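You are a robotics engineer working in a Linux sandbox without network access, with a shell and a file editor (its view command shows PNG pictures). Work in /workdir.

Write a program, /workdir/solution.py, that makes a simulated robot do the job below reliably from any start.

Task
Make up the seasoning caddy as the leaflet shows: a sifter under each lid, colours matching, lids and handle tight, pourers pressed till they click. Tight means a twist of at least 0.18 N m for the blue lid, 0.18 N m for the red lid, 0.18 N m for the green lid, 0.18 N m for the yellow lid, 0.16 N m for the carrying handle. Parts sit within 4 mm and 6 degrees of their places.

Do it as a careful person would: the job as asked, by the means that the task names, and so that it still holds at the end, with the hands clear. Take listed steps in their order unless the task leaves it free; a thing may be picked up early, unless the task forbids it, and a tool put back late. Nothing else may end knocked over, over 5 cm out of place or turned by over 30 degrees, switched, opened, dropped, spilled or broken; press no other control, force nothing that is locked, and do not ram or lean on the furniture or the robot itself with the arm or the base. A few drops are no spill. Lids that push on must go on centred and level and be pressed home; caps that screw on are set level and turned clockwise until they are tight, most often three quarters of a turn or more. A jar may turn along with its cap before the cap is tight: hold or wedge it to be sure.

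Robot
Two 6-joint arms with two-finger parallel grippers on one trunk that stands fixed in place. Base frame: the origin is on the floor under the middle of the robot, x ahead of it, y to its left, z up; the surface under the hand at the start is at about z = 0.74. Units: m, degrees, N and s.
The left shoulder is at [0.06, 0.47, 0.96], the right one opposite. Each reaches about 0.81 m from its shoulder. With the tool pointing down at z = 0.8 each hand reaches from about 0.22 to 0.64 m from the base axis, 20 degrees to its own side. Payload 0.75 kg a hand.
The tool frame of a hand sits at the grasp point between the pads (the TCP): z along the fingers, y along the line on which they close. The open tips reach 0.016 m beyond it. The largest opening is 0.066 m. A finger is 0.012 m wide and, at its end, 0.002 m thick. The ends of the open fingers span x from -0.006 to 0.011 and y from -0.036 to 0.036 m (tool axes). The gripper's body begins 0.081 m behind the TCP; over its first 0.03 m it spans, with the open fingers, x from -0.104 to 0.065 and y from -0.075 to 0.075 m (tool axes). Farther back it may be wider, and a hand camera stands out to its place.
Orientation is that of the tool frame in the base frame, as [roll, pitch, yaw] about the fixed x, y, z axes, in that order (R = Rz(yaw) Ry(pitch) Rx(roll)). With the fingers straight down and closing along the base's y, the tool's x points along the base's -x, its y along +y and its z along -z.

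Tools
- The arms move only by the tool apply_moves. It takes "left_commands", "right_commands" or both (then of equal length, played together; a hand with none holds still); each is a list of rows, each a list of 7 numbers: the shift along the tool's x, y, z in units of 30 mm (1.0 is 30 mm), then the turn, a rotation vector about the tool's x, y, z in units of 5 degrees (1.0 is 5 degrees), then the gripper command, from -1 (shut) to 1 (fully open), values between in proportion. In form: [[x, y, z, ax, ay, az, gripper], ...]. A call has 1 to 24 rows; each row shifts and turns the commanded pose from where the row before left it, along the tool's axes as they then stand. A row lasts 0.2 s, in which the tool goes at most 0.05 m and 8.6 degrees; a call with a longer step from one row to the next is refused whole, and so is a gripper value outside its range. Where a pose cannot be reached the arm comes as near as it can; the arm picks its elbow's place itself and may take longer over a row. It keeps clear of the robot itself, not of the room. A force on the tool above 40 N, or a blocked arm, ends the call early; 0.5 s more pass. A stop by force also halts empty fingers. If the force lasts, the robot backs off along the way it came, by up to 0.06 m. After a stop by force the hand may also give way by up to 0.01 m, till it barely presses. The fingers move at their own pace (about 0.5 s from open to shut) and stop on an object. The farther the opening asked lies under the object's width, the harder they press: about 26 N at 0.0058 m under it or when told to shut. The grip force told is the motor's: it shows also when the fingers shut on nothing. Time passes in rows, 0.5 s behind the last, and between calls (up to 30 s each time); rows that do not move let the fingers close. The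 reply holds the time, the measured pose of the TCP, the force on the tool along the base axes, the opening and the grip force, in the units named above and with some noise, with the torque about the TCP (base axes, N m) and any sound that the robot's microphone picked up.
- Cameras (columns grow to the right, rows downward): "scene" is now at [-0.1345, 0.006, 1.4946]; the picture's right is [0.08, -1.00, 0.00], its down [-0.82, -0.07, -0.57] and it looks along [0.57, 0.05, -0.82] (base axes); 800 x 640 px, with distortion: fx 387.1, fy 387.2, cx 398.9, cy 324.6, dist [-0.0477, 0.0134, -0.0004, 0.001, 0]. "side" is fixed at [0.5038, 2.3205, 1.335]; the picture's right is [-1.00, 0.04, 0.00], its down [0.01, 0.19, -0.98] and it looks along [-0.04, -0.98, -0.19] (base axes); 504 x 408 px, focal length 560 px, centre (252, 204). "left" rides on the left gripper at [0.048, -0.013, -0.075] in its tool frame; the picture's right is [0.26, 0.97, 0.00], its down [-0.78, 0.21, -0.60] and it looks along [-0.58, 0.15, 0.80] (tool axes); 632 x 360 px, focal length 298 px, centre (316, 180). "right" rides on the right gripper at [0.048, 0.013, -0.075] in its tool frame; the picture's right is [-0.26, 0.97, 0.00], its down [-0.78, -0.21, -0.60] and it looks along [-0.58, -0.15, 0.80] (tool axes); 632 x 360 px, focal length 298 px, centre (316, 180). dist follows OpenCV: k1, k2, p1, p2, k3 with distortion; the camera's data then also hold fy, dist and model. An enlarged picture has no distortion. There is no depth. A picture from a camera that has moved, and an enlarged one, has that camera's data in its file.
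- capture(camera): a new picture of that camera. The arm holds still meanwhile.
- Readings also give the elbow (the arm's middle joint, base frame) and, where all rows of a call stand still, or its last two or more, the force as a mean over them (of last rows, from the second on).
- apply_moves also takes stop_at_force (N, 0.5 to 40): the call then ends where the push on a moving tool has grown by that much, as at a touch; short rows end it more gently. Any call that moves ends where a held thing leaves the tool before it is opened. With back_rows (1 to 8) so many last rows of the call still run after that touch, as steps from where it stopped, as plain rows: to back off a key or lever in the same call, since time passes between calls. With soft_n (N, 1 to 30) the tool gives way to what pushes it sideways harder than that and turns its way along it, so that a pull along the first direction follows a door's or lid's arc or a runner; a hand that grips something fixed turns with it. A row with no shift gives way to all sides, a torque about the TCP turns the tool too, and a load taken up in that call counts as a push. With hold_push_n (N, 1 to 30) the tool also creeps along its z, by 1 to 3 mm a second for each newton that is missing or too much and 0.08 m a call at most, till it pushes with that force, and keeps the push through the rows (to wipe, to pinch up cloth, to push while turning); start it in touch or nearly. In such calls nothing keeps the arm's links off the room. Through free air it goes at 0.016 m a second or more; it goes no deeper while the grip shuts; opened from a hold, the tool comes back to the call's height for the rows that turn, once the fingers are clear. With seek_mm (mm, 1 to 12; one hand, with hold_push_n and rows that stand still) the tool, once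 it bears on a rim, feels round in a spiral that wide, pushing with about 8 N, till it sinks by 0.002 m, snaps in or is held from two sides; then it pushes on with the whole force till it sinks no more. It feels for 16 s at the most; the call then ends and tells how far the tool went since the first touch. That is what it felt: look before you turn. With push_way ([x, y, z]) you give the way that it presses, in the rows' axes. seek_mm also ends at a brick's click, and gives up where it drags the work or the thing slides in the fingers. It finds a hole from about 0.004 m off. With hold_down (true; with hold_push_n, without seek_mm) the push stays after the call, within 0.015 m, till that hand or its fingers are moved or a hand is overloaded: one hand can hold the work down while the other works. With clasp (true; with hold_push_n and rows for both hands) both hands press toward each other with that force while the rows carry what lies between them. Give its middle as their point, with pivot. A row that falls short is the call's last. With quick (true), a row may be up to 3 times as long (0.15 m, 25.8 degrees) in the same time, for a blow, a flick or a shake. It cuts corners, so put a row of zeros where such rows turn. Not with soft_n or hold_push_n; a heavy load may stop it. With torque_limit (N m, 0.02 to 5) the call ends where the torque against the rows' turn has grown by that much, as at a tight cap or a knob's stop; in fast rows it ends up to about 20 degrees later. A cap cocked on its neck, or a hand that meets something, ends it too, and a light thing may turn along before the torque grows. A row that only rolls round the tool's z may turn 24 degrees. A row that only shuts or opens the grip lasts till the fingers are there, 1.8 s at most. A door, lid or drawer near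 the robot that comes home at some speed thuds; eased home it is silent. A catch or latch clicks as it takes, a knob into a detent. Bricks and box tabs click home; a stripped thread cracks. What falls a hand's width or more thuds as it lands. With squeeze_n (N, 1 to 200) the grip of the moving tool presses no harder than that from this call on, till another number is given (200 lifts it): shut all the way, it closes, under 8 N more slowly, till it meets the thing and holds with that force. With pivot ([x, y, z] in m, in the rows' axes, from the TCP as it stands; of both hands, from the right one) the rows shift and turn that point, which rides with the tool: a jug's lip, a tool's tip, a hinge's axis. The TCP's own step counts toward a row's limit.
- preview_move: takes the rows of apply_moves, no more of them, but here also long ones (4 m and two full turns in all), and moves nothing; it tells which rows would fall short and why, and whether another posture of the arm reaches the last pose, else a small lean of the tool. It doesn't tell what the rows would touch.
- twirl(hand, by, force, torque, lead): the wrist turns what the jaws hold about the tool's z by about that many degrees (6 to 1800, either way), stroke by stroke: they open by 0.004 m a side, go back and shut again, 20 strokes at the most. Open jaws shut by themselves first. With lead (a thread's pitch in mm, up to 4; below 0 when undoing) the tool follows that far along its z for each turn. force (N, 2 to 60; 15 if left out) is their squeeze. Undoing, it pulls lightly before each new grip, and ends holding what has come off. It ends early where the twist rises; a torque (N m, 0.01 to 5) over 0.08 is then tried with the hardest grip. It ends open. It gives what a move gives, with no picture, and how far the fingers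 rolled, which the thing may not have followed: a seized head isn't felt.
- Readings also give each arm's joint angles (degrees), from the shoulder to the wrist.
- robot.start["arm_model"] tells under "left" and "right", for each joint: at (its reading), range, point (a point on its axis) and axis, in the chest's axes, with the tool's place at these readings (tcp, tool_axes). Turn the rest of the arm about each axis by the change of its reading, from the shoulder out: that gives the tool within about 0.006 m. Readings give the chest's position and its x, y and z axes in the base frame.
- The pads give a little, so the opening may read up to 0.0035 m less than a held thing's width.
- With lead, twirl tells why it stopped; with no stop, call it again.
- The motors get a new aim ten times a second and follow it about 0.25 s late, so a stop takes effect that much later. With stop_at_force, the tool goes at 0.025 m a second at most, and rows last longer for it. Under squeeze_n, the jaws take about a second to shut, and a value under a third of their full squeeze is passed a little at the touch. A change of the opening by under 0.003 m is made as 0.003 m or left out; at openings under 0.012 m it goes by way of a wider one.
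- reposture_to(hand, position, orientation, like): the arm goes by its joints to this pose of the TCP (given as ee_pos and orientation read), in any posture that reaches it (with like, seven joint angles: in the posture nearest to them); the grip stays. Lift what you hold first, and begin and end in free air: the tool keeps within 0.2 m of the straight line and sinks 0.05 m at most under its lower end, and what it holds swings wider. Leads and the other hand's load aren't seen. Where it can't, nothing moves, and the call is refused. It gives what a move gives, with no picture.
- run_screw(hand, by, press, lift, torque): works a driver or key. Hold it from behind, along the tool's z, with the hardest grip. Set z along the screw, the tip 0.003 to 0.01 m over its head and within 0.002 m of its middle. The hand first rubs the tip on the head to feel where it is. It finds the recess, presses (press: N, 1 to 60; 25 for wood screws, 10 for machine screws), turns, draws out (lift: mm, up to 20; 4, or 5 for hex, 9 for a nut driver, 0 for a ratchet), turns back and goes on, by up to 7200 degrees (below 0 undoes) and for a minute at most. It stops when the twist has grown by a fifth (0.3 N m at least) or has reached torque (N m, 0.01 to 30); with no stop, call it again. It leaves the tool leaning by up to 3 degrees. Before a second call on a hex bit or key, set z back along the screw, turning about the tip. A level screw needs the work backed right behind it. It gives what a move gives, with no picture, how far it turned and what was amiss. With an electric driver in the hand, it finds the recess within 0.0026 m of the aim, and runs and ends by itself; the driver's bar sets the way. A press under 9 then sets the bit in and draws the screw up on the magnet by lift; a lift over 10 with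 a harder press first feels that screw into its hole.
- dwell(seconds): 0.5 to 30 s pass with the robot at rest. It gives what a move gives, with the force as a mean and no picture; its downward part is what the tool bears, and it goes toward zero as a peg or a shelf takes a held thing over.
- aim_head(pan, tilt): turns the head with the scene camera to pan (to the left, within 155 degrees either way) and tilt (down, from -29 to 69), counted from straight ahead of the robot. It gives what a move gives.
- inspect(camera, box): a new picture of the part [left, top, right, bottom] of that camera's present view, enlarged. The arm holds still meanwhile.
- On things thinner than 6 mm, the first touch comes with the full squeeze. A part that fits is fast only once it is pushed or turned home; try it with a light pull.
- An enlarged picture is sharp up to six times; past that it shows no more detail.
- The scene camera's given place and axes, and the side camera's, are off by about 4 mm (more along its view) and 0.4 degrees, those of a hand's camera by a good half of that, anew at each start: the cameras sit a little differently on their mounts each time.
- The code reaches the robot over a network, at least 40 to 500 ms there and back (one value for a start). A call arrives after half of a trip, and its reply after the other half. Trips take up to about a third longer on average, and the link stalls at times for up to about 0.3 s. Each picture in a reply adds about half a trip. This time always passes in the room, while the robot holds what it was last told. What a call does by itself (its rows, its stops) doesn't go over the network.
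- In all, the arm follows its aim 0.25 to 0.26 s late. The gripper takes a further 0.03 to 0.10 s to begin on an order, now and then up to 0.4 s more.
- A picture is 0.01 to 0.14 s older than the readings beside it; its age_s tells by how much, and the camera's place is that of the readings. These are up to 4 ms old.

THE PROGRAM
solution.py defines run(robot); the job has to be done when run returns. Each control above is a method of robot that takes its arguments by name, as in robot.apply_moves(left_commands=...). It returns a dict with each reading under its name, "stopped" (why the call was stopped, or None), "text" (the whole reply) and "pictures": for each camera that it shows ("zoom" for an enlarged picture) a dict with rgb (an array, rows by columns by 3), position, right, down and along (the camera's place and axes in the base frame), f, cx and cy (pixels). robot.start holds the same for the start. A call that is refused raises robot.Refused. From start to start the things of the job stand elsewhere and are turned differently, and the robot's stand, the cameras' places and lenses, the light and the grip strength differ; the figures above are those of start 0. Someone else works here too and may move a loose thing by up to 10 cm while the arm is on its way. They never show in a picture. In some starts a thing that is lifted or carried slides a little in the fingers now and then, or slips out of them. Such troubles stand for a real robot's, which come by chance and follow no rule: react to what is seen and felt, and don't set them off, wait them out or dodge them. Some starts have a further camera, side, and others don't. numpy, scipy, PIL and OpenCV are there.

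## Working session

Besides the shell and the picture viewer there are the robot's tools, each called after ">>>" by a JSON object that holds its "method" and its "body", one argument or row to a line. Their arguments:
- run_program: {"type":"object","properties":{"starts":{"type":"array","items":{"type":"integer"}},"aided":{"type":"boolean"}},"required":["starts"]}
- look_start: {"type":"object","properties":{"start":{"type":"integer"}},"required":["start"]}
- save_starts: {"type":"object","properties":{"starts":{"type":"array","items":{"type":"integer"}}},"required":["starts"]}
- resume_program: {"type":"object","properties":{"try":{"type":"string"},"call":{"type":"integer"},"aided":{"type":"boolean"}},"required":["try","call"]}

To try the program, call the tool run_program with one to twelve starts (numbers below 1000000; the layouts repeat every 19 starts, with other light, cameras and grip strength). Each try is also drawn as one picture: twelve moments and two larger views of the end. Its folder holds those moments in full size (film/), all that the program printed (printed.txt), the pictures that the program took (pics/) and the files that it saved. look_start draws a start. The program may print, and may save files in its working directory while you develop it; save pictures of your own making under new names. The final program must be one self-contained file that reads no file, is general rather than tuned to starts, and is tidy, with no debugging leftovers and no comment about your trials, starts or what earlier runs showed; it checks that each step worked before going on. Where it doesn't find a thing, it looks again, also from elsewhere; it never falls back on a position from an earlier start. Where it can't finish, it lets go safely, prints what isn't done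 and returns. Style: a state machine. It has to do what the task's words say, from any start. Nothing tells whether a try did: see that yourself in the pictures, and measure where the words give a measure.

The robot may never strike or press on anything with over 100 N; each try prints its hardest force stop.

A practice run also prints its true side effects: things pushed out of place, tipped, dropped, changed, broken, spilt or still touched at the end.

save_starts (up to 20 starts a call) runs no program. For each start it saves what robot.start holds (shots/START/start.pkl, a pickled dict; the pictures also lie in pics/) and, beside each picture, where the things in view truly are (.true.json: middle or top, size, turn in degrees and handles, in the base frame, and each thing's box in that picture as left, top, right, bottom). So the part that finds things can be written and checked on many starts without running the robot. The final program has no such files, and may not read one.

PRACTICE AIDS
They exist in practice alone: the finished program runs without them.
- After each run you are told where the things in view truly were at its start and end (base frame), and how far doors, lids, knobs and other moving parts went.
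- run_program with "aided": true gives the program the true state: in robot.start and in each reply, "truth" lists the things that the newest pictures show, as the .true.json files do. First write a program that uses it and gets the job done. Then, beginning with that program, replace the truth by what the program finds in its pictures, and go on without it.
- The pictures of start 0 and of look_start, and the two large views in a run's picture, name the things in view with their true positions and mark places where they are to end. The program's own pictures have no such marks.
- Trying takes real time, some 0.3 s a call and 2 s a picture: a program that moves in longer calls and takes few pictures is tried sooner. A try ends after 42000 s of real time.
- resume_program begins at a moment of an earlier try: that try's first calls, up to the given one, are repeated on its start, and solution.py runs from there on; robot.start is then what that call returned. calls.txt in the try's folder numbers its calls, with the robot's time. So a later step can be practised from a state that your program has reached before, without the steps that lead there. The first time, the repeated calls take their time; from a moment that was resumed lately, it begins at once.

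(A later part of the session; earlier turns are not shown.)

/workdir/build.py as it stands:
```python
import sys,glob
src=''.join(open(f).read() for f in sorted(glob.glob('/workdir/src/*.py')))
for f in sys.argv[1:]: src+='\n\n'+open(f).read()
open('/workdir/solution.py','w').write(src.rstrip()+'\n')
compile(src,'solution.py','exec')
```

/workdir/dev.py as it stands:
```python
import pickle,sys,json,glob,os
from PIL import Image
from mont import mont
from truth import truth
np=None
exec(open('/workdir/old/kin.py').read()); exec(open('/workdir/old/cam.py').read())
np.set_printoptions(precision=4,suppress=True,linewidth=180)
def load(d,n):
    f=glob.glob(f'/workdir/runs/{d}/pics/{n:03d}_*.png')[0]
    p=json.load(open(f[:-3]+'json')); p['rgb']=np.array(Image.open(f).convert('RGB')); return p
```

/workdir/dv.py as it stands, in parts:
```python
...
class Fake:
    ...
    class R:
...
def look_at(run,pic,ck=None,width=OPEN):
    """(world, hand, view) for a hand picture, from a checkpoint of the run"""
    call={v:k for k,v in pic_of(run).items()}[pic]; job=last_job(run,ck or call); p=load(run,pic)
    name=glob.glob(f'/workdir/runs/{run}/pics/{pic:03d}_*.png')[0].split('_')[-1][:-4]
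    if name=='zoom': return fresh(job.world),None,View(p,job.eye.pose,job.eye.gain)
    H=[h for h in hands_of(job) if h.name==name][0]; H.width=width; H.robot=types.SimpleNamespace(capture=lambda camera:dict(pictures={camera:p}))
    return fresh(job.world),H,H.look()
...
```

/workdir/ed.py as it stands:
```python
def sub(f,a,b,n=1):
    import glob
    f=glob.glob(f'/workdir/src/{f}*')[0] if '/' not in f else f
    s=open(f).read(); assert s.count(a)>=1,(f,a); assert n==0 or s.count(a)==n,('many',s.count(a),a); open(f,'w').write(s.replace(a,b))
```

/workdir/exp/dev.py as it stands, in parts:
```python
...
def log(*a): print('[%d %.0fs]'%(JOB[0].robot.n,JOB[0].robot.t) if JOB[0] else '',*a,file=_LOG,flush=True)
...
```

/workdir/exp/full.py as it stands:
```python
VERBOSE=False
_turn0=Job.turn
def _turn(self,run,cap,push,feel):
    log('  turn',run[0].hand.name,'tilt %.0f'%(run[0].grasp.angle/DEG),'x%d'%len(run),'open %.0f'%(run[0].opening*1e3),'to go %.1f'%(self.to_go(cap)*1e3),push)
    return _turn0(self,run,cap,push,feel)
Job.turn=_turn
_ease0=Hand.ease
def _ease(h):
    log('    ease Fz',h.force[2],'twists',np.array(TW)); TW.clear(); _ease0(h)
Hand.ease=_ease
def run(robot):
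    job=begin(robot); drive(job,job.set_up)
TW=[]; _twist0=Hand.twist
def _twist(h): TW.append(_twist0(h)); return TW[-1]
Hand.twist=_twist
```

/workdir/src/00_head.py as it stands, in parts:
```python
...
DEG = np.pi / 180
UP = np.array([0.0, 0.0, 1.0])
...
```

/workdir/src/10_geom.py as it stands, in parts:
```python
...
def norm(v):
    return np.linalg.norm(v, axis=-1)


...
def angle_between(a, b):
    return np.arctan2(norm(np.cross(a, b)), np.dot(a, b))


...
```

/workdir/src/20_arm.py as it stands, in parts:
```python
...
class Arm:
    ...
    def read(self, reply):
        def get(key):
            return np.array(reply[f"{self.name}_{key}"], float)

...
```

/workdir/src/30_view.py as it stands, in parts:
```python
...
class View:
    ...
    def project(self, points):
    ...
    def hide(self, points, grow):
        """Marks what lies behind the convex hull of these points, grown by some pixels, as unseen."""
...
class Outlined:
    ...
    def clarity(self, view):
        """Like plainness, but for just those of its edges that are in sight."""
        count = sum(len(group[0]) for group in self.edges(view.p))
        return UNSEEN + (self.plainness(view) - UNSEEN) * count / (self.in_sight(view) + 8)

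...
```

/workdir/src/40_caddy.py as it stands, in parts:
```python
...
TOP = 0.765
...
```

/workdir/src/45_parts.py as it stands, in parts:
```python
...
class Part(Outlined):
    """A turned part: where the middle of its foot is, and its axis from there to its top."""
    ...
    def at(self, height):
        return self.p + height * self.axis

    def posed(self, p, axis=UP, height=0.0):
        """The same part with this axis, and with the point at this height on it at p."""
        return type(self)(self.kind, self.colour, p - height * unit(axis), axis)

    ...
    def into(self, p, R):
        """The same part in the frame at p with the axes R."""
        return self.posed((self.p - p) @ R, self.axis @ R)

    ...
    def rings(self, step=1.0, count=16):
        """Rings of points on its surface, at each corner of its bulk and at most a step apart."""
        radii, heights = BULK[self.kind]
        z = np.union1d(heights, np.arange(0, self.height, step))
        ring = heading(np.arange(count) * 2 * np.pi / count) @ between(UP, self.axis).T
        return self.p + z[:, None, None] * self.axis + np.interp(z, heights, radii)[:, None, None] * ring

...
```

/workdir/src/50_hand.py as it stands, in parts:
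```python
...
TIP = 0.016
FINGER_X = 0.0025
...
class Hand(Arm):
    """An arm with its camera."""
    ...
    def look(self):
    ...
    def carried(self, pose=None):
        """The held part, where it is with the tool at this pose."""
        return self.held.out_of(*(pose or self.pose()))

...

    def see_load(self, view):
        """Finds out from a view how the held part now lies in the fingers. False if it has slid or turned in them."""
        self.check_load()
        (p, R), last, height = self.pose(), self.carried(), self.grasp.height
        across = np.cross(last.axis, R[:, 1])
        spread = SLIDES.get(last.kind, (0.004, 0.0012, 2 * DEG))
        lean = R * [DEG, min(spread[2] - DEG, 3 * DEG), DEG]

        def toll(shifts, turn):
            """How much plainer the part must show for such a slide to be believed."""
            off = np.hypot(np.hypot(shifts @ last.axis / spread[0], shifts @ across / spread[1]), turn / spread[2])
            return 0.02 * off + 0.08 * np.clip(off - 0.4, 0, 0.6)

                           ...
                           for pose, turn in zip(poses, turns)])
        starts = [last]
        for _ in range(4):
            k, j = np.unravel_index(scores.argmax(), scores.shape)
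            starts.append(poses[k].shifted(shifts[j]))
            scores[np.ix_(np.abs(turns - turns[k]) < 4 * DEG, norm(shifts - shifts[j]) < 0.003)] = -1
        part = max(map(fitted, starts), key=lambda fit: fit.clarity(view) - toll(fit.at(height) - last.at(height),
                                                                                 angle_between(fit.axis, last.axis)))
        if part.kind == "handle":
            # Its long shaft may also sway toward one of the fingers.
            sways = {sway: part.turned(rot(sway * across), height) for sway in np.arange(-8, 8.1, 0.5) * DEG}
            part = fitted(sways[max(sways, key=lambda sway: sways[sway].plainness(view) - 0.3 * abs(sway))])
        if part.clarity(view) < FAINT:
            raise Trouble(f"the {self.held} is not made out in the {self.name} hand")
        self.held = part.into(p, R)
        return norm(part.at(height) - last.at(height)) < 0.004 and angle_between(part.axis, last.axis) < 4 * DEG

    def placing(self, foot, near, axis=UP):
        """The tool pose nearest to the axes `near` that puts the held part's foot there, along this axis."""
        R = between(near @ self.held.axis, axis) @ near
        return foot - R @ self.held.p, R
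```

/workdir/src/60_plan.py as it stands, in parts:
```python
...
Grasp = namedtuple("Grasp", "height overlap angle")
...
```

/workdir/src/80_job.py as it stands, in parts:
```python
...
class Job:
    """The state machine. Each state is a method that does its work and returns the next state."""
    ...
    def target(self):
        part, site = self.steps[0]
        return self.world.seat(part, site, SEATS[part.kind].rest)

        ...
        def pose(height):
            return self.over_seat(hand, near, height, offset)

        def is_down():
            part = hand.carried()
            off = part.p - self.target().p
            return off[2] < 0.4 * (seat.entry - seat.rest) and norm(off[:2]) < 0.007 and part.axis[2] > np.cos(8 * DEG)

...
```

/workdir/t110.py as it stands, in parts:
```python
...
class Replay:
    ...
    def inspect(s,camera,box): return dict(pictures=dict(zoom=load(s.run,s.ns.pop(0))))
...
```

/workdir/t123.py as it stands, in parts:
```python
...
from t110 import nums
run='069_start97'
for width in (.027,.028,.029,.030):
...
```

```bash
cd /workdir && cat > t124.py <<'E'
from dv import *
import inspect,textwrap
s=open('src/50_hand.py').read(); s=textwrap.dedent(s[s.index('    def see_load'):s.index('    def placing')])
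s=s.replace('    if part.kind == "handle":','    print("     ",*["%.0f/%.1f: %.2f-%.2f |"%(angle_between(f.axis,last.axis)/DEG,norm(f.at(height)-last.at(height))*1e3,f.clarity(view),toll(f.at(height)-last.at(height),angle_between(f.axis,last.axis))) for f in map(fitted,starts)])\n    if part.kind == "handle":'); exec(s); Hand.see_load=see_load
run='069_start97'
for mask in (0,1):
    held=None
    for n in (1028,1030,1037,1042,1044,1048,1053,1058):
        w,h,v=look_at(run,n,402,.029); p,R=h.pose(); h.grasp=Grasp(.045,.008,20*DEG)
        h.held=held or Part('holder','steel').posed(p+R@[FINGER_X,0,TIP-.008],UP,.045).into(p,R); b=h.carried()
        if mask:
            pts=b.rings(.003).reshape(-1,3); v.hide(pts[pts[:,2]<TOP+.003],5)
        print(n,'tool tilt %.1f part %.1f'%(np.arccos(-R[2,2])/DEG,np.arccos(b.axis[2])/DEG),end=''); ok=h.see_load(v); held=h.held
E
python3 t124.py
```

```text
1028 tool tilt 20.2 part 0.0      1/1.3: 0.61-0.07 | 1/1.3: 0.61-0.07 | 1/1.5: 0.61-0.07 | 4/2.3: 0.58-0.10 | 1/1.2: 0.61-0.07 |
1030 tool tilt 20.9 part 1.0      0/0.3: 0.63-0.00 | 0/0.3: 0.63-0.00 | 0/0.3: 0.64-0.01 | 4/1.3: 0.62-0.10 | 2/3.8: 0.59-0.11 |
1037 tool tilt 21.2 part 0.9      0/0.9: 0.52-0.04 | 0/0.9: 0.52-0.04 | 4/5.5: 0.60-0.14 | 4/1.9: 0.54-0.10 | 1/0.2: 0.54-0.03 |
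1042 tool tilt 20.5 part 0.9      2/0.6: 0.63-0.06 | 2/0.6: 0.63-0.06 | 1/0.4: 0.63-0.05 | 2/4.0: 0.55-0.11 | 2/1.0: 0.62-0.07 |
1044 tool tilt 21.2 part 1.3      0/0.3: 0.58-0.00 | 0/0.3: 0.58-0.00 | 1/0.4: 0.59-0.01 | 0/0.6: 0.57-0.01 | 7/5.8: 0.53-0.16 |
1048 tool tilt 22.2 part 1.8      1/0.9: 0.53-0.03 | 1/0.9: 0.53-0.03 | 5/2.6: 0.57-0.11 | 1/0.5: 0.53-0.01 | 5/6.6: 0.61-0.16 |
1053 tool tilt 16.8 part 3.0      0/0.2: 0.70-0.00 | 0/0.2: 0.70-0.00 | 1/0.9: 0.71-0.05 | 0/0.4: 0.70-0.01 | 0/0.2: 0.70-0.00 |
1058 tool tilt 19.1 part 1.6      0/1.2: 0.46-0.05 | 2/1.1: 0.57-0.07 | 8/0.7: 0.65-0.13 | 8/0.6: 0.65-0.13 | 1/3.9: 0.58-0.11 |
1028 tool tilt 20.2 part 0.0      1/1.3: 0.61-0.07 | 1/1.3: 0.61-0.07 | 1/1.5: 0.61-0.07 | 4/2.3: 0.58-0.10 | 1/1.2: 0.61-0.07 |
1030 tool tilt 20.9 part 1.0      0/0.3: 0.63-0.00 | 0/0.3: 0.63-0.00 | 0/0.3: 0.64-0.01 | 4/1.3: 0.62-0.10 | 2/3.8: 0.59-0.11 |
1037 tool tilt 21.2 part 0.9      0/0.7: 0.59-0.02 | 0/0.7: 0.59-0.02 | 1/0.1: 0.59-0.01 | 3/1.6: 0.61-0.09 | 4/4.0: 0.62-0.12 |
1042 tool tilt 20.5 part 0.9      0/0.6: 0.63-0.01 | 0/0.6: 0.63-0.01 | 1/0.4: 0.64-0.03 | 4/1.5: 0.59-0.09 | 0/0.9: 0.62-0.03 |
1044 tool tilt 21.2 part 1.4      0/0.0: 0.58-0.00 | 0/0.0: 0.58-0.00 | 0/0.5: 0.58-0.01 | 0/0.4: 0.57-0.01 | 5/1.7: 0.53-0.10 |
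1048 tool tilt 22.2 part 2.4      0/0.1: 0.61-0.00 | 0/0.1: 0.61-0.00 | 0/0.6: 0.61-0.02 | 4/3.9: 0.63-0.12 | 4/2.4: 0.61-0.10 |
1053 tool tilt 16.8 part 3.0      0/0.1: 0.70-0.00 | 0/0.1: 0.70-0.00 | 1/1.2: 0.71-0.07 | 0/0.3: 0.69-0.00 | 0/0.1: 0.70-0.00 |
1058 tool tilt 19.1 part 1.6      1/1.2: 0.49-0.05 | 2/1.0: 0.63-0.07 | 2/4.3: 0.70-0.12 | 8/0.7: 0.66-0.13 | 8/0.6: 0.66-0.13 |
```

```bash
cd /workdir && cat > tmp/e3.py <<'E'
from ed import sub
sub('80','''        hand.see_load(hand.look())
        if is_down():
''','''        view = hand.look()
        if hand.held.kind == "holder":
            # The rim of its well would pass for its foot.
            view.hide(np.vstack(self.target().rings(0.016)[:2]), 5)
        hand.see_load(view)
        if is_down():
''')
E
PYTHONPATH=. python3 tmp/e3.py; cat >> exp/full.py <<'E'
_finish0=Job.finish
def finish(job):
    for b in ([250,250,560,500],):
        for t in job.robot.inspect(camera='scene',box=[float(v) for v in (*job.eye.wide.project(job.world.caddy.at(.12,.07,.1)),*job.eye.wide.project(job.world.caddy.at(-.13,-.07)))]).get('truth') or []: log('END',t['name'],t['centre'],t['tilt'])
    _finish0(job)
Job.finish=finish
E
python3 build.py exp/dev.py exp/full.py; rm -rf runs/065*/pics runs/066*/pics
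```

```text
(no output)
```

>>> {"method": "run_program", "body": {
  "starts": [101,102,103,104,105,128],
  "aided": true
}}

```text
start 101: the program ran to its end; ended at 1986 s after 1141 calls; force stops 0; side effects: none; picture: runs/076_start101/film.png
truly, at the start (base frame, m): bamboo caddy middle [0.492, 0.094, 0.761], turned 162.0 degrees; salt jar middle [0.513, 0.316, 0.779], turned 66.0 degrees; sifter middle [0.379, -0.238, 0.745], turned -170.0 degrees; chilli jar middle [0.425, 0.489, 0.779], turned -117.0 degrees; sifter middle [0.473, -0.258, 0.749], turned 56.0 degrees; pepper jar middle [0.448, 0.39, 0.779], turned -90.0 degrees; sifter middle [0.443, -0.323, 0.749], turned -108.0 degrees; cumin jar middle [0.533, 0.449, 0.779], turned -15.0 degrees; sifter middle [0.615, -0.271, 0.749], turned -148.0 degrees; soy cruet middle [0.606, 0.367, 0.796], turned 56.0 degrees; vinegar cruet middle [0.602, 0.465, 0.796], turned 67.0 degrees; toothpick holder middle [0.608, 0.299, 0.774], turned 58.0 degrees; blue lid middle [0.538, -0.165, 0.755], turned -90.0 degrees; red lid middle [0.45, -0.188, 0.755], turned 22.0 degrees; green lid middle [0.538, -0.335, 0.755], turned -90.0 degrees; yellow lid middle [0.538, -0.25, 0.755], turned -90.0 degrees
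truly, at the end (base frame, m): bamboo caddy middle [0.431, 0.083, 0.761], turned 0.0 degrees; salt jar middle [0.323, 0.047, 0.787], turned -175.0 degrees; chilli jar middle [0.395, 0.046, 0.787], turned -61.0 degrees; pepper jar middle [0.467, 0.045, 0.787], turned -56.0 degrees; cumin jar middle [0.538, 0.045, 0.787], turned 157.0 degrees; soy cruet middle [0.324, 0.122, 0.804], turned 16.0 degrees; vinegar cruet middle [0.54, 0.122, 0.804], turned 27.0 degrees; toothpick holder middle [0.48, 0.122, 0.782], turned 38.0 degrees; blue lid middle [0.323, 0.047, 0.818], turned 118.0 degrees; red lid middle [0.395, 0.046, 0.818], turned 160.0 degrees; green lid middle [0.467, 0.045, 0.818], turned -18.0 degrees; yellow lid middle [0.538, 0.045, 0.818], turned 71.0 degrees; black pourer middle [0.324, 0.122, 0.867], turned -129.0 degrees; orange pourer middle [0.54, 0.122, 0.867], turned -140.0 degrees; carrying handle middle [0.419, 0.113, 0.841], turned -151.0 degrees
blue jar: done
red jar: done
green jar: done
yellow jar: done
sifter on the blue jar: done
sifter on the red jar: done
sifter on the green jar: done
sifter on the yellow jar: done
blue lid: done
red lid: done
green lid: done
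yellow lid: done
black cruet: done
orange cruet: done
black pourer: done
orange pourer: done
holder: done
handle: done
holder: done
The caddy is made up.

start 102: the program ran to its end; ended at 1989 s after 1137 calls; force stops 0; side effects: none; picture: runs/076_start102/film.png
truly, at the start (base frame, m): bamboo caddy middle [0.496, 0.026, 0.761], turned 75.0 degrees; salt jar middle [0.535, 0.276, 0.779], turned -168.0 degrees; sifter middle [0.343, -0.161, 0.745], turned -121.0 degrees; chilli jar middle [0.448, 0.425, 0.779], turned -90.0 degrees; sifter middle [0.422, -0.295, 0.749], turned 136.0 degrees; pepper jar middle [0.457, 0.335, 0.779], turned 171.0 degrees; sifter middle [0.645, -0.308, 0.749], turned -98.0 degrees; cumin jar middle [0.538, 0.425, 0.779], turned -90.0 degrees; sifter middle [0.481, -0.249, 0.749], turned -89.0 degrees; soy cruet middle [0.628, 0.34, 0.796], turned -90.0 degrees; vinegar cruet middle [0.608, 0.418, 0.796], turned -142.0 degrees; toothpick holder middle [0.604, 0.274, 0.774], turned -71.0 degrees; blue lid middle [0.538, -0.215, 0.755], turned -90.0 degrees; red lid middle [0.623, -0.385, 0.755], turned -90.0 degrees; green lid middle [0.525, -0.401, 0.755], turned 106.0 degrees; yellow lid middle [0.56, -0.284, 0.755], turned 12.0 degrees
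truly, at the end (base frame, m): bamboo caddy middle [0.433, 0.091, 0.761], turned -3.0 degrees; salt jar middle [0.324, 0.061, 0.787], turned -104.0 degrees; sifter middle [0.397, 0.056, 0.821], turned 54.0 degrees; chilli jar middle [0.396, 0.056, 0.787], turned 41.0 degrees; sifter middle [0.469, 0.053, 0.821], turned 103.0 degrees; pepper jar middle [0.468, 0.052, 0.787], turned -99.0 degrees; sifter middle [0.538, 0.047, 0.821], turned 157.0 degrees; cumin jar middle [0.538, 0.047, 0.787], turned 68.0 degrees; sifter middle [0.324, 0.061, 0.821], turned 32.0 degrees; soy cruet middle [0.327, 0.136, 0.804], turned -140.0 degrees; vinegar cruet middle [0.542, 0.124, 0.804], turned -171.0 degrees; toothpick holder middle [0.485, 0.128, 0.782], turned -91.0 degrees; blue lid middle [0.324, 0.061, 0.818], turned -16.0 degrees; red lid middle [0.396, 0.056, 0.818], turned 70.0 degrees; green lid middle [0.468, 0.052, 0.818], turned -174.0 degrees; yellow lid middle [0.538, 0.047, 0.818], turned -180.0 degrees
blue jar: done
red jar: done
green jar: done
yellow jar: done
sifter on the blue jar: done
sifter on the red jar: done
sifter on the green jar: done
sifter on the yellow jar: done
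blue lid: done
red lid: done
green lid: done
yellow lid: done
black cruet: done
orange cruet: done
black pourer: done
orange pourer: done
holder: done
handle: done
The caddy is made up.

start 103: the program ran to its end; ended at 1939 s after 1084 calls; force stops 0; side effects: none; picture: runs/076_start103/film.png
truly, at the start (base frame, m): bamboo caddy middle [0.424, -0.03, 0.761], turned -107.0 degrees; salt jar middle [0.4, 0.19, 0.779], turned -7.0 degrees; sifter middle [0.348, -0.251, 0.749], turned -90.0 degrees; chilli jar middle [0.273, 0.366, 0.775], turned -6.0 degrees; sifter middle [0.498, -0.357, 0.749], turned -2.0 degrees; pepper jar middle [0.364, 0.299, 0.779], turned -36.0 degrees; sifter middle [0.337, -0.317, 0.749], turned 134.0 degrees; cumin jar middle [0.436, 0.393, 0.779], turned 39.0 degrees; sifter middle [0.348, -0.449, 0.749], turned -90.0 degrees; soy cruet middle [0.522, 0.25, 0.796], turned 52.0 degrees; vinegar cruet middle [0.528, 0.375, 0.796], turned -90.0 degrees; toothpick holder middle [0.598, 0.374, 0.77], turned -165.0 degrees; blue lid middle [0.469, -0.271, 0.755], turned 62.0 degrees; red lid middle [0.523, -0.435, 0.755], turned -90.0 degrees; green lid middle [0.455, -0.445, 0.755], turned -79.0 degrees; yellow lid middle [0.407, -0.355, 0.755], turned -150.0 degrees
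truly, at the end (base frame, m): bamboo caddy middle [0.386, 0.042, 0.761], turned -7.0 degrees; salt jar middle [0.275, 0.018, 0.787], turned 64.0 degrees; sifter middle [0.347, 0.01, 0.821], turned 42.0 degrees; chilli jar middle [0.347, 0.01, 0.787], turned 44.0 degrees; sifter middle [0.275, 0.018, 0.821], turned -141.0 degrees; pepper jar middle [0.418, 0.001, 0.787], turned 4.0 degrees; sifter middle [0.418, 0.0, 0.821], turned -96.0 degrees; cumin jar middle [0.489, -0.009, 0.787], turned 121.0 degrees; sifter middle [0.49, -0.009, 0.821], turned 1.0 degrees; soy cruet middle [0.282, 0.094, 0.804], turned 22.0 degrees; vinegar cruet middle [0.497, 0.066, 0.804], turned -119.0 degrees; toothpick holder middle [0.439, 0.074, 0.782], turned 155.0 degrees; blue lid middle [0.275, 0.018, 0.818], turned 155.0 degrees; red lid middle [0.347, 0.01, 0.818], turned 8.0 degrees; green lid middle [0.418, 0.001, 0.818], turned 67.0 degrees; yellow lid middle [0.489, -0.009, 0.818], turned -30.0 degrees
blue jar: done
red jar: the left hand was stopped: stopped in row 2 (left hand): the held thing left the tool; the commanded pose is now the measured one
red jar: done
green jar: done
yellow jar: done
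sifter on the blue jar: done
sifter on the red jar: done
sifter on the green jar: done
sifter on the yellow jar: done
blue lid: done
red lid: done
green lid: done
yellow lid: done
black cruet: done
orange cruet: done
black pourer: done
orange pourer: done
holder: done
handle: done
The caddy is made up.

start 104: the program ran to its end; ended at 2012 s after 1142 calls; force stops 0; side effects: none; picture: runs/076_start104/film.png
truly, at the start (base frame, m): bamboo caddy middle [0.508, -0.018, 0.761], turned 170.0 degrees; salt jar middle [0.499, 0.193, 0.779], turned 25.0 degrees; sifter middle [0.42, -0.454, 0.749], turned -119.0 degrees; chilli jar middle [0.522, 0.391, 0.779], turned -170.0 degrees; sifter middle [0.444, -0.258, 0.749], turned -105.0 degrees; pepper jar middle [0.369, 0.409, 0.775], turned 174.0 degrees; sifter middle [0.42, -0.376, 0.749], turned 101.0 degrees; cumin jar middle [0.516, 0.309, 0.779], turned 140.0 degrees; sifter middle [0.599, -0.36, 0.749], turned -86.0 degrees; soy cruet middle [0.641, 0.298, 0.796], turned -33.0 degrees; vinegar cruet middle [0.628, 0.375, 0.796], turned -90.0 degrees; toothpick holder middle [0.642, 0.223, 0.774], turned -162.0 degrees; blue lid middle [0.538, -0.265, 0.755], turned -90.0 degrees; red lid middle [0.623, -0.435, 0.755], turned -90.0 degrees; green lid middle [0.538, -0.435, 0.755], turned -90.0 degrees; yellow lid middle [0.538, -0.35, 0.755], turned -90.0 degrees
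truly, at the end (base frame, m): bamboo caddy middle [0.428, 0.064, 0.761], turned -4.0 degrees; salt jar middle [0.318, 0.035, 0.787], turned 90.0 degrees; chilli jar middle [0.39, 0.029, 0.787], turned -97.0 degrees; pepper jar middle [0.459, 0.023, 0.787], turned -50.0 degrees; cumin jar middle [0.534, 0.019, 0.787], turned -71.0 degrees; soy cruet middle [0.321, 0.109, 0.804], turned -44.0 degrees; vinegar cruet middle [0.537, 0.095, 0.804], turned -119.0 degrees; toothpick holder middle [0.48, 0.1, 0.782], turned 178.0 degrees; blue lid middle [0.318, 0.035, 0.818], turned 63.0 degrees; red lid middle [0.39, 0.029, 0.818], turned 71.0 degrees; green lid middle [0.459, 0.023, 0.818], turned 34.0 degrees; yellow lid middle [0.534, 0.019, 0.818], turned 79.0 degrees; black pourer middle [0.321, 0.109, 0.867], turned -180.0 degrees; orange pourer middle [0.537, 0.095, 0.867], turned 81.0 degrees; carrying handle middle [0.418, 0.095, 0.841], turned 173.0 degrees
blue jar: done
red jar: done
green jar: the left camera does not see it where it was
green jar: done
yellow jar: done
sifter on the blue jar: done
sifter on the red jar: done
sifter on the green jar: done
sifter on the yellow jar: done
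blue lid: done
red lid: done
green lid: done
yellow lid: done
black cruet: the left hand was stopped: stopped in row 6 (left hand): the held thing left the tool; the commanded pose is now the measured one
black cruet: done
orange cruet: done
black pourer: done
orange pourer: done
holder: done
handle: done
The caddy is made up.

start 105: the program ran to its end; ended at 2020 s after 1120 calls; force stops 0; side effects: none; picture: runs/076_start105/film.png
truly, at the start (base frame, m): bamboo caddy middle [0.447, 0.119, 0.761], turned -13.0 degrees; salt jar middle [0.486, 0.381, 0.779], turned 3.0 degrees; sifter middle [0.495, -0.193, 0.749], turned -44.0 degrees; chilli jar middle [0.404, 0.533, 0.779], turned -4.0 degrees; sifter middle [0.383, -0.105, 0.749], turned 92.0 degrees; pepper jar middle [0.324, 0.528, 0.775], turned -143.0 degrees; sifter middle [0.571, -0.186, 0.749], turned -118.0 degrees; cumin jar middle [0.488, 0.525, 0.779], turned -90.0 degrees; sifter middle [0.422, -0.303, 0.749], turned -174.0 degrees; soy cruet middle [0.578, 0.44, 0.796], turned -90.0 degrees; vinegar cruet middle [0.578, 0.525, 0.796], turned -90.0 degrees; toothpick holder middle [0.571, 0.377, 0.774], turned -2.0 degrees; blue lid middle [0.488, -0.115, 0.755], turned -90.0 degrees; red lid middle [0.6, -0.293, 0.755], turned 164.0 degrees; green lid middle [0.488, -0.285, 0.755], turned -90.0 degrees; yellow lid middle [0.413, -0.233, 0.755], turned -26.0 degrees
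truly, at the end (base frame, m): bamboo caddy middle [0.39, 0.076, 0.761], turned -7.0 degrees; salt jar middle [0.279, 0.053, 0.787], turned 67.0 degrees; chilli jar middle [0.35, 0.044, 0.787], turned 31.0 degrees; pepper jar middle [0.422, 0.034, 0.787], turned -112.0 degrees; cumin jar middle [0.493, 0.023, 0.787], turned -42.0 degrees; soy cruet middle [0.289, 0.126, 0.804], turned -140.0 degrees; vinegar cruet middle [0.501, 0.1, 0.804], turned -140.0 degrees; toothpick holder middle [0.446, 0.109, 0.782], turned -32.0 degrees; blue lid middle [0.279, 0.053, 0.818], turned 56.0 degrees; red lid middle [0.35, 0.044, 0.818], turned -40.0 degrees; green lid middle [0.422, 0.034, 0.818], turned 44.0 degrees; yellow lid middle [0.493, 0.023, 0.818], turned 60.0 degrees; black pourer middle [0.289, 0.126, 0.867], turned -39.0 degrees; orange pourer middle [0.501, 0.1, 0.867], turned 120.0 degrees; carrying handle middle [0.382, 0.107, 0.841], turned -148.0 degrees
blue jar: done
red jar: done
green jar: done
yellow jar: done
sifter on the blue jar: done
sifter on the red jar: done
sifter on the green jar: done
sifter on the yellow jar: done
blue lid: done
red lid: done
green lid: done
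yellow lid: done
black cruet: done
orange cruet: done
black pourer: done
orange pourer: done
holder: done
handle: done
holder: done
The caddy is made up.

start 128: the program ran to its end; ended at 2105 s after 1091 calls; force stops 0; side effects: none; picture: runs/076_start128/film.png
truly, at the start (base frame, m): bamboo caddy middle [0.486, 0.067, 0.761], turned -90.0 degrees; salt jar middle [0.516, 0.36, 0.779], turned 77.0 degrees; sifter middle [0.578, -0.184, 0.749], turned 111.0 degrees; chilli jar middle [0.427, 0.488, 0.779], turned 31.0 degrees; sifter middle [0.448, -0.217, 0.749], turned -90.0 degrees; pepper jar middle [0.448, 0.39, 0.779], turned -90.0 degrees; sifter middle [0.442, -0.336, 0.749], turned -165.0 degrees; cumin jar middle [0.542, 0.436, 0.779], turned -2.0 degrees; sifter middle [0.378, -0.331, 0.745], turned -15.0 degrees; soy cruet middle [0.628, 0.39, 0.796], turned -90.0 degrees; vinegar cruet middle [0.613, 0.475, 0.796], turned -163.0 degrees; toothpick holder middle [0.602, 0.324, 0.774], turned 114.0 degrees; blue lid middle [0.508, -0.152, 0.755], turned 12.0 degrees; red lid middle [0.621, -0.29, 0.755], turned -176.0 degrees; green lid middle [0.538, -0.335, 0.755], turned -90.0 degrees; yellow lid middle [0.538, -0.25, 0.755], turned -90.0 degrees
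truly, at the end (base frame, m): bamboo caddy middle [0.427, 0.083, 0.761], turned -9.0 degrees; salt jar middle [0.315, 0.062, 0.787], turned 122.0 degrees; chilli jar middle [0.387, 0.052, 0.787], turned 47.0 degrees; pepper jar middle [0.458, 0.039, 0.787], turned -18.0 degrees; cumin jar middle [0.53, 0.029, 0.787], turned 132.0 degrees; soy cruet middle [0.327, 0.137, 0.804], turned -130.0 degrees; vinegar cruet middle [0.539, 0.104, 0.804], turned 157.0 degrees; toothpick holder middle [0.483, 0.114, 0.783], turned 94.0 degrees; blue lid middle [0.315, 0.062, 0.818], turned 114.0 degrees; red lid middle [0.387, 0.052, 0.818], turned -51.0 degrees; green lid middle [0.458, 0.039, 0.818], turned 41.0 degrees; yellow lid middle [0.529, 0.029, 0.818], turned 111.0 degrees; black pourer middle [0.327, 0.137, 0.867], turned -163.0 degrees; orange pourer middle [0.539, 0.103, 0.867], turned 113.0 degrees; carrying handle middle [0.42, 0.114, 0.841], turned -142.0 degrees
blue jar: done
red jar: done
green jar: done
yellow jar: done
sifter on the blue jar: done
sifter on the red jar: done
sifter on the green jar: done
sifter on the yellow jar: done
blue lid: done
red lid: done
green lid: done
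yellow lid: done
black cruet: done
orange cruet: done
black pourer: done
orange pourer: done
holder: done
handle: done
holder: done
The caddy is made up.
```

```bash
cd /workdir && cp -r src old/src_076 && ls runs | tail -12 && grep STACK runs/076_*/dev.log | grep -i holder | head -60; grep END runs/076_*/dev.log | head -60
```

```text
069_start98
069_start99
072_start97
073_start97
074_start97
075_start97
076_start101
076_start102
076_start103
076_start104
076_start105
076_start128
runs/076_start101/dev.log:[1141 1985s] END bamboo caddy [0.431, 0.083, 0.761] 0
runs/076_start101/dev.log:[1141 1985s] END salt jar [0.323, 0.047, 0.787] 0
runs/076_start101/dev.log:[1141 1985s] END sifter [0.537, 0.044, 0.821] 0
runs/076_start101/dev.log:[1141 1985s] END chilli jar [0.395, 0.046, 0.787] 0
runs/076_start101/dev.log:[1141 1985s] END sifter [0.395, 0.047, 0.821] 0
runs/076_start101/dev.log:[1141 1985s] END pepper jar [0.467, 0.045, 0.787] 0
runs/076_start101/dev.log:[1141 1985s] END sifter [0.467, 0.044, 0.821] 0
runs/076_start101/dev.log:[1141 1985s] END cumin jar [0.538, 0.045, 0.787] 0
runs/076_start101/dev.log:[1141 1985s] END sifter [0.323, 0.047, 0.821] 0
runs/076_start101/dev.log:[1141 1985s] END soy cruet [0.324, 0.122, 0.804] 0
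runs/076_start101/dev.log:[1141 1985s] END vinegar cruet [0.54, 0.122, 0.804] 0
runs/076_start101/dev.log:[1141 1985s] END toothpick holder [0.48, 0.122, 0.782] 0
runs/076_start101/dev.log:[1141 1985s] END blue lid [0.323, 0.047, 0.818] 0
runs/076_start101/dev.log:[1141 1985s] END red lid [0.395, 0.046, 0.818] 0
runs/076_start101/dev.log:[1141 1985s] END green lid [0.467, 0.045, 0.818] 0
runs/076_start101/dev.log:[1141 1985s] END yellow lid [0.538, 0.045, 0.818] 0
runs/076_start102/dev.log:[1137 1988s] END bamboo caddy [0.433, 0.091, 0.761] 0
runs/076_start102/dev.log:[1137 1988s] END salt jar [0.324, 0.061, 0.787] 0
runs/076_start102/dev.log:[1137 1988s] END sifter [0.397, 0.056, 0.821] 0
runs/076_start102/dev.log:[1137 1988s] END chilli jar [0.396, 0.056, 0.787] 0
runs/076_start102/dev.log:[1137 1988s] END sifter [0.469, 0.053, 0.821] 0
runs/076_start102/dev.log:[1137 1988s] END pepper jar [0.468, 0.052, 0.787] 0
runs/076_start102/dev.log:[1137 1988s] END sifter [0.538, 0.047, 0.821] 0
runs/076_start102/dev.log:[1137 1988s] END cumin jar [0.538, 0.047, 0.787] 0
runs/076_start102/dev.log:[1137 1988s] END sifter [0.324, 0.061, 0.821] 0
runs/076_start102/dev.log:[1137 1988s] END soy cruet [0.327, 0.136, 0.804] 0
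runs/076_start102/dev.log:[1137 1988s] END vinegar cruet [0.542, 0.124, 0.804] 0
runs/076_start102/dev.log:[1137 1988s] END toothpick holder [0.485, 0.128, 0.782] 0
runs/076_start102/dev.log:[1137 1988s] END blue lid [0.324, 0.061, 0.818] 0
runs/076_start102/dev.log:[1137 1988s] END red lid [0.396, 0.056, 0.818] 0
runs/076_start102/dev.log:[1137 1988s] END green lid [0.468, 0.052, 0.818] 0
runs/076_start102/dev.log:[1137 1988s] END yellow lid [0.538, 0.047, 0.818] 0
runs/076_start103/dev.log:[1084 1937s] END bamboo caddy [0.386, 0.042, 0.761] 0
runs/076_start103/dev.log:[1084 1937s] END salt jar [0.275, 0.018, 0.787] 0
runs/076_start103/dev.log:[1084 1937s] END sifter [0.347, 0.01, 0.821] 0
runs/076_start103/dev.log:[1084 1937s] END chilli jar [0.347, 0.01, 0.787] 0
runs/076_start103/dev.log:[1084 1937s] END sifter [0.275, 0.018, 0.821] 0
runs/076_start103/dev.log:[1084 1937s] END pepper jar [0.418, 0.001, 0.787] 0
runs/076_start103/dev.log:[1084 1937s] END sifter [0.418, 0.0, 0.821] 0
runs/076_start103/dev.log:[1084 1937s] END cumin jar [0.489, -0.009, 0.787] 0
runs/076_start103/dev.log:[1084 1937s] END sifter [0.49, -0.009, 0.821] 0
runs/076_start103/dev.log:[1084 1937s] END soy cruet [0.282, 0.094, 0.804] 0
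runs/076_start103/dev.log:[1084 1937s] END vinegar cruet [0.497, 0.066, 0.804] 0
runs/076_start103/dev.log:[1084 1937s] END toothpick holder [0.439, 0.074, 0.782] 0
runs/076_start103/dev.log:[1084 1937s] END blue lid [0.275, 0.018, 0.818] 0
runs/076_start103/dev.log:[1084 1937s] END red lid [0.347, 0.01, 0.818] 0
runs/076_start103/dev.log:[1084 1937s] END green lid [0.418, 0.001, 0.818] 0
runs/076_start103/dev.log:[1084 1937s] END yellow lid [0.489, -0.009, 0.818] 0
runs/076_start104/dev.log:[1142 2010s] END bamboo caddy [0.428, 0.064, 0.761] 0
runs/076_start104/dev.log:[1142 2010s] END salt jar [0.318, 0.035, 0.787] 0
runs/076_start104/dev.log:[1142 2010s] END sifter [0.534, 0.019, 0.821] 0
runs/076_start104/dev.log:[1142 2010s] END chilli jar [0.39, 0.029, 0.787] 0
runs/076_start104/dev.log:[1142 2010s] END sifter [0.317, 0.036, 0.821] 0
runs/076_start104/dev.log:[1142 2010s] END pepper jar [0.459, 0.023, 0.787] 0
runs/076_start104/dev.log:[1142 2010s] END sifter [0.39, 0.03, 0.821] 0
runs/076_start104/dev.log:[1142 2010s] END cumin jar [0.534, 0.019, 0.787] 0
runs/076_start104/dev.log:[1142 2010s] END sifter [0.459, 0.024, 0.821] 0
runs/076_start104/dev.log:[1142 2010s] END soy cruet [0.321, 0.109, 0.804] 0
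runs/076_start104/dev.log:[1142 2010s] END vinegar cruet [0.537, 0.095, 0.804] 0
runs/076_start104/dev.log:[1142 2010s] END toothpick holder [0.48, 0.1, 0.782] 0
```

```bash
cd /workdir && wc -l src/* && cat src/70_eye.py
```

```text
    25 src/00_head.py
    88 src/10_geom.py
   245 src/20_arm.py
   231 src/30_view.py
   140 src/40_caddy.py
   297 src/45_parts.py
   320 src/50_hand.py
   156 src/55_world.py
   390 src/60_plan.py
   179 src/70_eye.py
   585 src/80_job.py
  2656 total


# ---------------------------------------------------------------- the scene camera

WORK_AREA = np.array([0.47, 0.07])
SIDES = {"left": 1, "right": -1}
USUAL_SIDE = {"jar": "left", "cruet": "left", "pourer": "left", "holder": "left",
              "sifter": "right", "lid": "right", "handle": "right"}


def turned(kind, x, y, degrees):
    return [kind(x, y, angle * DEG) for angle in degrees]


def follow_caddy(world, view, covering=()):
    """Brings the caddy's pose up to date from a view, if that shows enough of it. False if it is not made out."""
    last, clear = world.caddy, view.without([*world.parts(), *covering])
    if last.in_sight(clear) < 50:
        return True
    world.caddy, share_here = fit_board(clear, last)
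    if share_here > 0.65:
        return True
    world.caddy = search_caddy(view.without(covering), last.p, 0.13, last.yaw + np.arange(-60, 61, 2) * DEG)
    clear = view.without([*world.parts(), *covering])
    moved, share = fit_board(clear, world.caddy, (0.008, 0.006, 0.004, 0.002, 0.001))
    world.caddy = moved if share > 0.65 else last
    return share > 0.65 or share_here > 0.45


def follow_stack(world, view, site):
    """Brings the place of the parts at a site up to date, as far as a view shows one of them."""
    for k in range(len(world.stack(site))):
        part, *above = world.stack(site)[k:]
        clear = view.without([*above, *world.before(part, view.p)])
        found = fit_part(clear, part, np.diag([0.001, 0.001, 0.0005]), np.zeros((3, 3)))
        if found.match(clear) > 0.45:
            world.align(site, found.p)


def see_stack(world, view, site):
    """The parts at a site as a view shows the topmost: upright, or pushed aslant in their well; None if it is gone."""
    stack = world.stack(site)
    view, heights = view.without(world.before(stack[-1], view.p)), [part.p[2] - stack[0].p[2] for part in stack]
    # A part stays aslant only once its foot has got onto the well's rim.
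    poses = [stack[-1].posed(stack[0].p - 0.004 * way + 0.007 * UP, UP + np.tan(19 * DEG) * way, -heights[-1])
             for way in heading(np.arange(0, 360, 15) * DEG)]
    upright, aslant = (fit_part(view, search(view, starts, 0.003, 0.0015), 0.001 * np.eye(3), DEG * np.eye(3))
                       for starts in (stack[-1:], poses))
    if site in WELLS and aslant.shows_in(view) and aslant.evidence(view) > max(upright.evidence(view), 0) + AMPLE:
        return [part.posed(aslant.p, aslant.axis, heights[-1] - height) for part, height in zip(stack, heights)]
    return stack if upright.in_sight(view) < 30 or upright.match(view) > SEATED[upright.kind] else None


def refind(world, view, part, reach, doubt=0.0):
    """A resting part as a view shows it, within reach of where it was; or None.

    Where it matches less well than doubt, it is asked whether it has fallen over or leans on something.
    """
    view, floor = view.without(world.before(part, view.p)), world.floor_round(part.mark, 0.018)
    found = refine_resting(view, part, reach, np.arange(-3, 4) * (2 if part.kind == "handle" else 10) * DEG)
    if part.kind == "pourer" or part.fallen:
        # From one side their ways of resting look much alike, so each view judges that anew.
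        anew = Fallen(part.kind, part.colour) if part.fallen else part
        found = likeliest(view, [found, find_resting(view, anew, floor)])
    elif found.match(view) < doubt:
        standing = Fallen(part.kind, part.colour, found.p, found.axis)
        fallen = find_resting(view, standing, floor) or standing
        needed = max(standing.evidence(view) + 3, AMPLE)
        if fallen.axis @ found.axis < np.cos(8 * DEG) and fallen.evidence(view) > needed:
            found = fallen
    return found if (found.shows_in(view) if found.tumbled else found.plainness(view) > PLAIN) else None


def find_missing(world, view, parts, around, reach):
    """Looks for these missing parts on the floor round a point, and notes those that the view shows."""
    view = view.without([*world.parts(), *world.doubtful, world.sleeve()])
    view.hide(world.leaflet.edges(view.p)[0][0], 3)
    floor = world.floor_round(around, reach)
    floor = floor[world.edge.local(floor)[:, 0] > -0.01]
    if not any(part.fallen for part in parts):
        view.hide(world.caddy.place(box(*zip(-Caddy.HALF, Caddy.HALF), (TABLE - TOP, 0), 1)), 2)
        floor = floor[world.caddy.outside(floor) > 0.005]
    for part in parts:
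        for other in world.loose + world.doubtful:
            floor = floor[~other.holds(floor + 0.008 * UP, BULK[other.kind], 0.008)]
        fits = [find_resting(view, part, floor)]
        if part.kind == "handle":
            fits.append(fit_part(view, part.posed(world.sleeve().p), 0.003 * np.eye(3), np.diag([2, 2, 0]) * DEG,
                                 (0.005, 0.003, 0.002, 0.001)))
        found = likeliest(view, fits)
        # A rim or an edge easily passes for a fallen part that rests oddly.
        dubious = found and found.fallen and found.evidence(view) < AMPLE + 10 * found.oddness()
        if found and found.shows_in(view) and not dubious:
            found.hide_in(view)
            # A sifter on its edge shows poorly from above, so one plain view of it has to do.
            on_edge = found.kind == "sifter" and abs(found.axis[2]) < 0.1 and found.evidence(view) > 3 * AMPLE
            world.loose.append(Laid(found.kind, found.colour, found.p, found.axis) if on_edge else found)


class Eye:
    """The scene camera, set right by its first view of the caddy."""

    def __init__(self, robot):
        self.robot = robot
        self.wide = self.pose = self.gain = None

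    def tile(self, xs, ys, zs=(TABLE, TABLE)):
        """An enlarged view of a box."""
        pixels = self.wide.project(box(xs, ys, zs, 1))
        frame = [*np.maximum(pixels.min(0), 0), *np.minimum(pixels.max(0), self.wide.size)]
        picture = self.robot.inspect(camera="scene", box=[float(v) for v in frame])["pictures"]["zoom"]
        return View(picture, self.pose, self.gain)

    def middle(self, y):
        return self.tile((0.2, 0.76), (y - 0.22, y + 0.22))

    def beside(self, y):
        return self.tile((0.25, 0.7), (y - 0.21, y + 0.21), (TABLE, TABLE + 0.06))

    def find_caddy(self):
        for pan in (8, -10, 26):
            self.robot.aim_head(pan=pan, tilt=50)
            picture = self.robot.capture(camera="scene")["pictures"]["scene"]
            self.pose, self.wide = None, View(picture, gain=ROOM_GREY / np.median(picture["rgb"].reshape(-1, 3), 0))
            caddy = search_caddy(self.wide, WORK_AREA, 0.25, np.arange(0, 360, 3) * DEG)
            self.gain = BAMBOO / caddy.colour(self.wide)
            view = self.middle(caddy.p[1])
            caddy = fit_board(view, caddy, (0.008, 0.006, 0.004, 0.002))[0]
            view, _, share = register(view, caddy)
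            if share > 0.7:
                self.pose = view.p, view.R
                self.wide = View(picture, self.pose, self.gain)
                return caddy
        raise Trouble("the caddy is nowhere to be seen")

    def first_survey(self):
        """Finds the caddy, the trays, the leaflet and the table's edge."""
        world = World(self.find_caddy())
        for side, sign in SIDES.items():
            y = world.caddy.p[1] + 0.31 * sign
            view = self.beside(y)
            tray = search(view, turned(Tray, 0.48, y, range(-8, 9, 2)), 0.09, 0.005, 2)
            world.trays[side] = fit_board(view, tray)[0]
        x, y = np.mean([tray.p[:2] for tray in world.trays.values()], 0)
        leaflet = search(self.wide, turned(Leaflet, x + 0.2, y, range(-12, 13, 2)), (0.12, 0.15), 0.007)
        world.leaflet = fit_board(self.wide, leaflet, (0.008, 0.005))[0]
        world.edge = search(self.wide, turned(TableEdge, x - 0.22, y, np.arange(-3, 3.1, 0.5)), (0.06, 0), 0.003)
        return world

    def areas(self, world, sides):
        """Views of the table on these sides of the caddy and in the middle, each with the point that it is aimed at."""
        y = np.mean([tray.p[1] for tray in world.trays.values()])
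        areas = {side: (self.beside(world.trays[side].p[1]), world.trays[side].p) for side in sides}
        areas["middle"] = self.middle(y), np.array([WORK_AREA[0], y])
        if not follow_caddy(world, areas["middle"][0]):
            raise Trouble("the caddy is not made out")
        for view, _ in areas.values():
            view.hide(world.edge.place(box((-0.2, 0), (-1, 1), (0, 0), 0.1)), 2)
        return areas

    def survey(self, world, sides):
        """Brings the caddy and the loose parts on these sides of it up to date, and returns the view of the caddy."""
        areas = self.areas(world, sides)
        for part in sorted(world.loose, key=lambda part: part.p[0]):
            view, centre = min(areas.values(), key=lambda area: abs(area[1][1] - part.p[1]))
            if abs(centre[1] - part.p[1]) < 0.21:
                world.loose.remove(part)
                hidden = part.in_sight(view.without(world.before(part, view.p))) < 0.5 * part.in_sight(view)
                found = part if hidden else refind(world, view, part, 0.006)
                if found:
                    # Fitted again and again from one side, a lying part would creep along the line of sight.
                    unmoved = norm(found.mark - part.mark) < 0.003 and angle_between(found.axis, part.axis) < 4 * DEG
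                    world.loose.append(part if unmoved and not part.upright else found)
        for usual in (True, False):
            for side, (view, centre) in areas.items():
                parts = [part for part in world.missing if (USUAL_SIDE[part.kind] == side) == usual]
                parts.sort(key=lambda part: list(USUAL_SIDE).index(part.kind))
                find_missing(world, view, parts, centre, 0.25)
        return areas["middle"][0]
```

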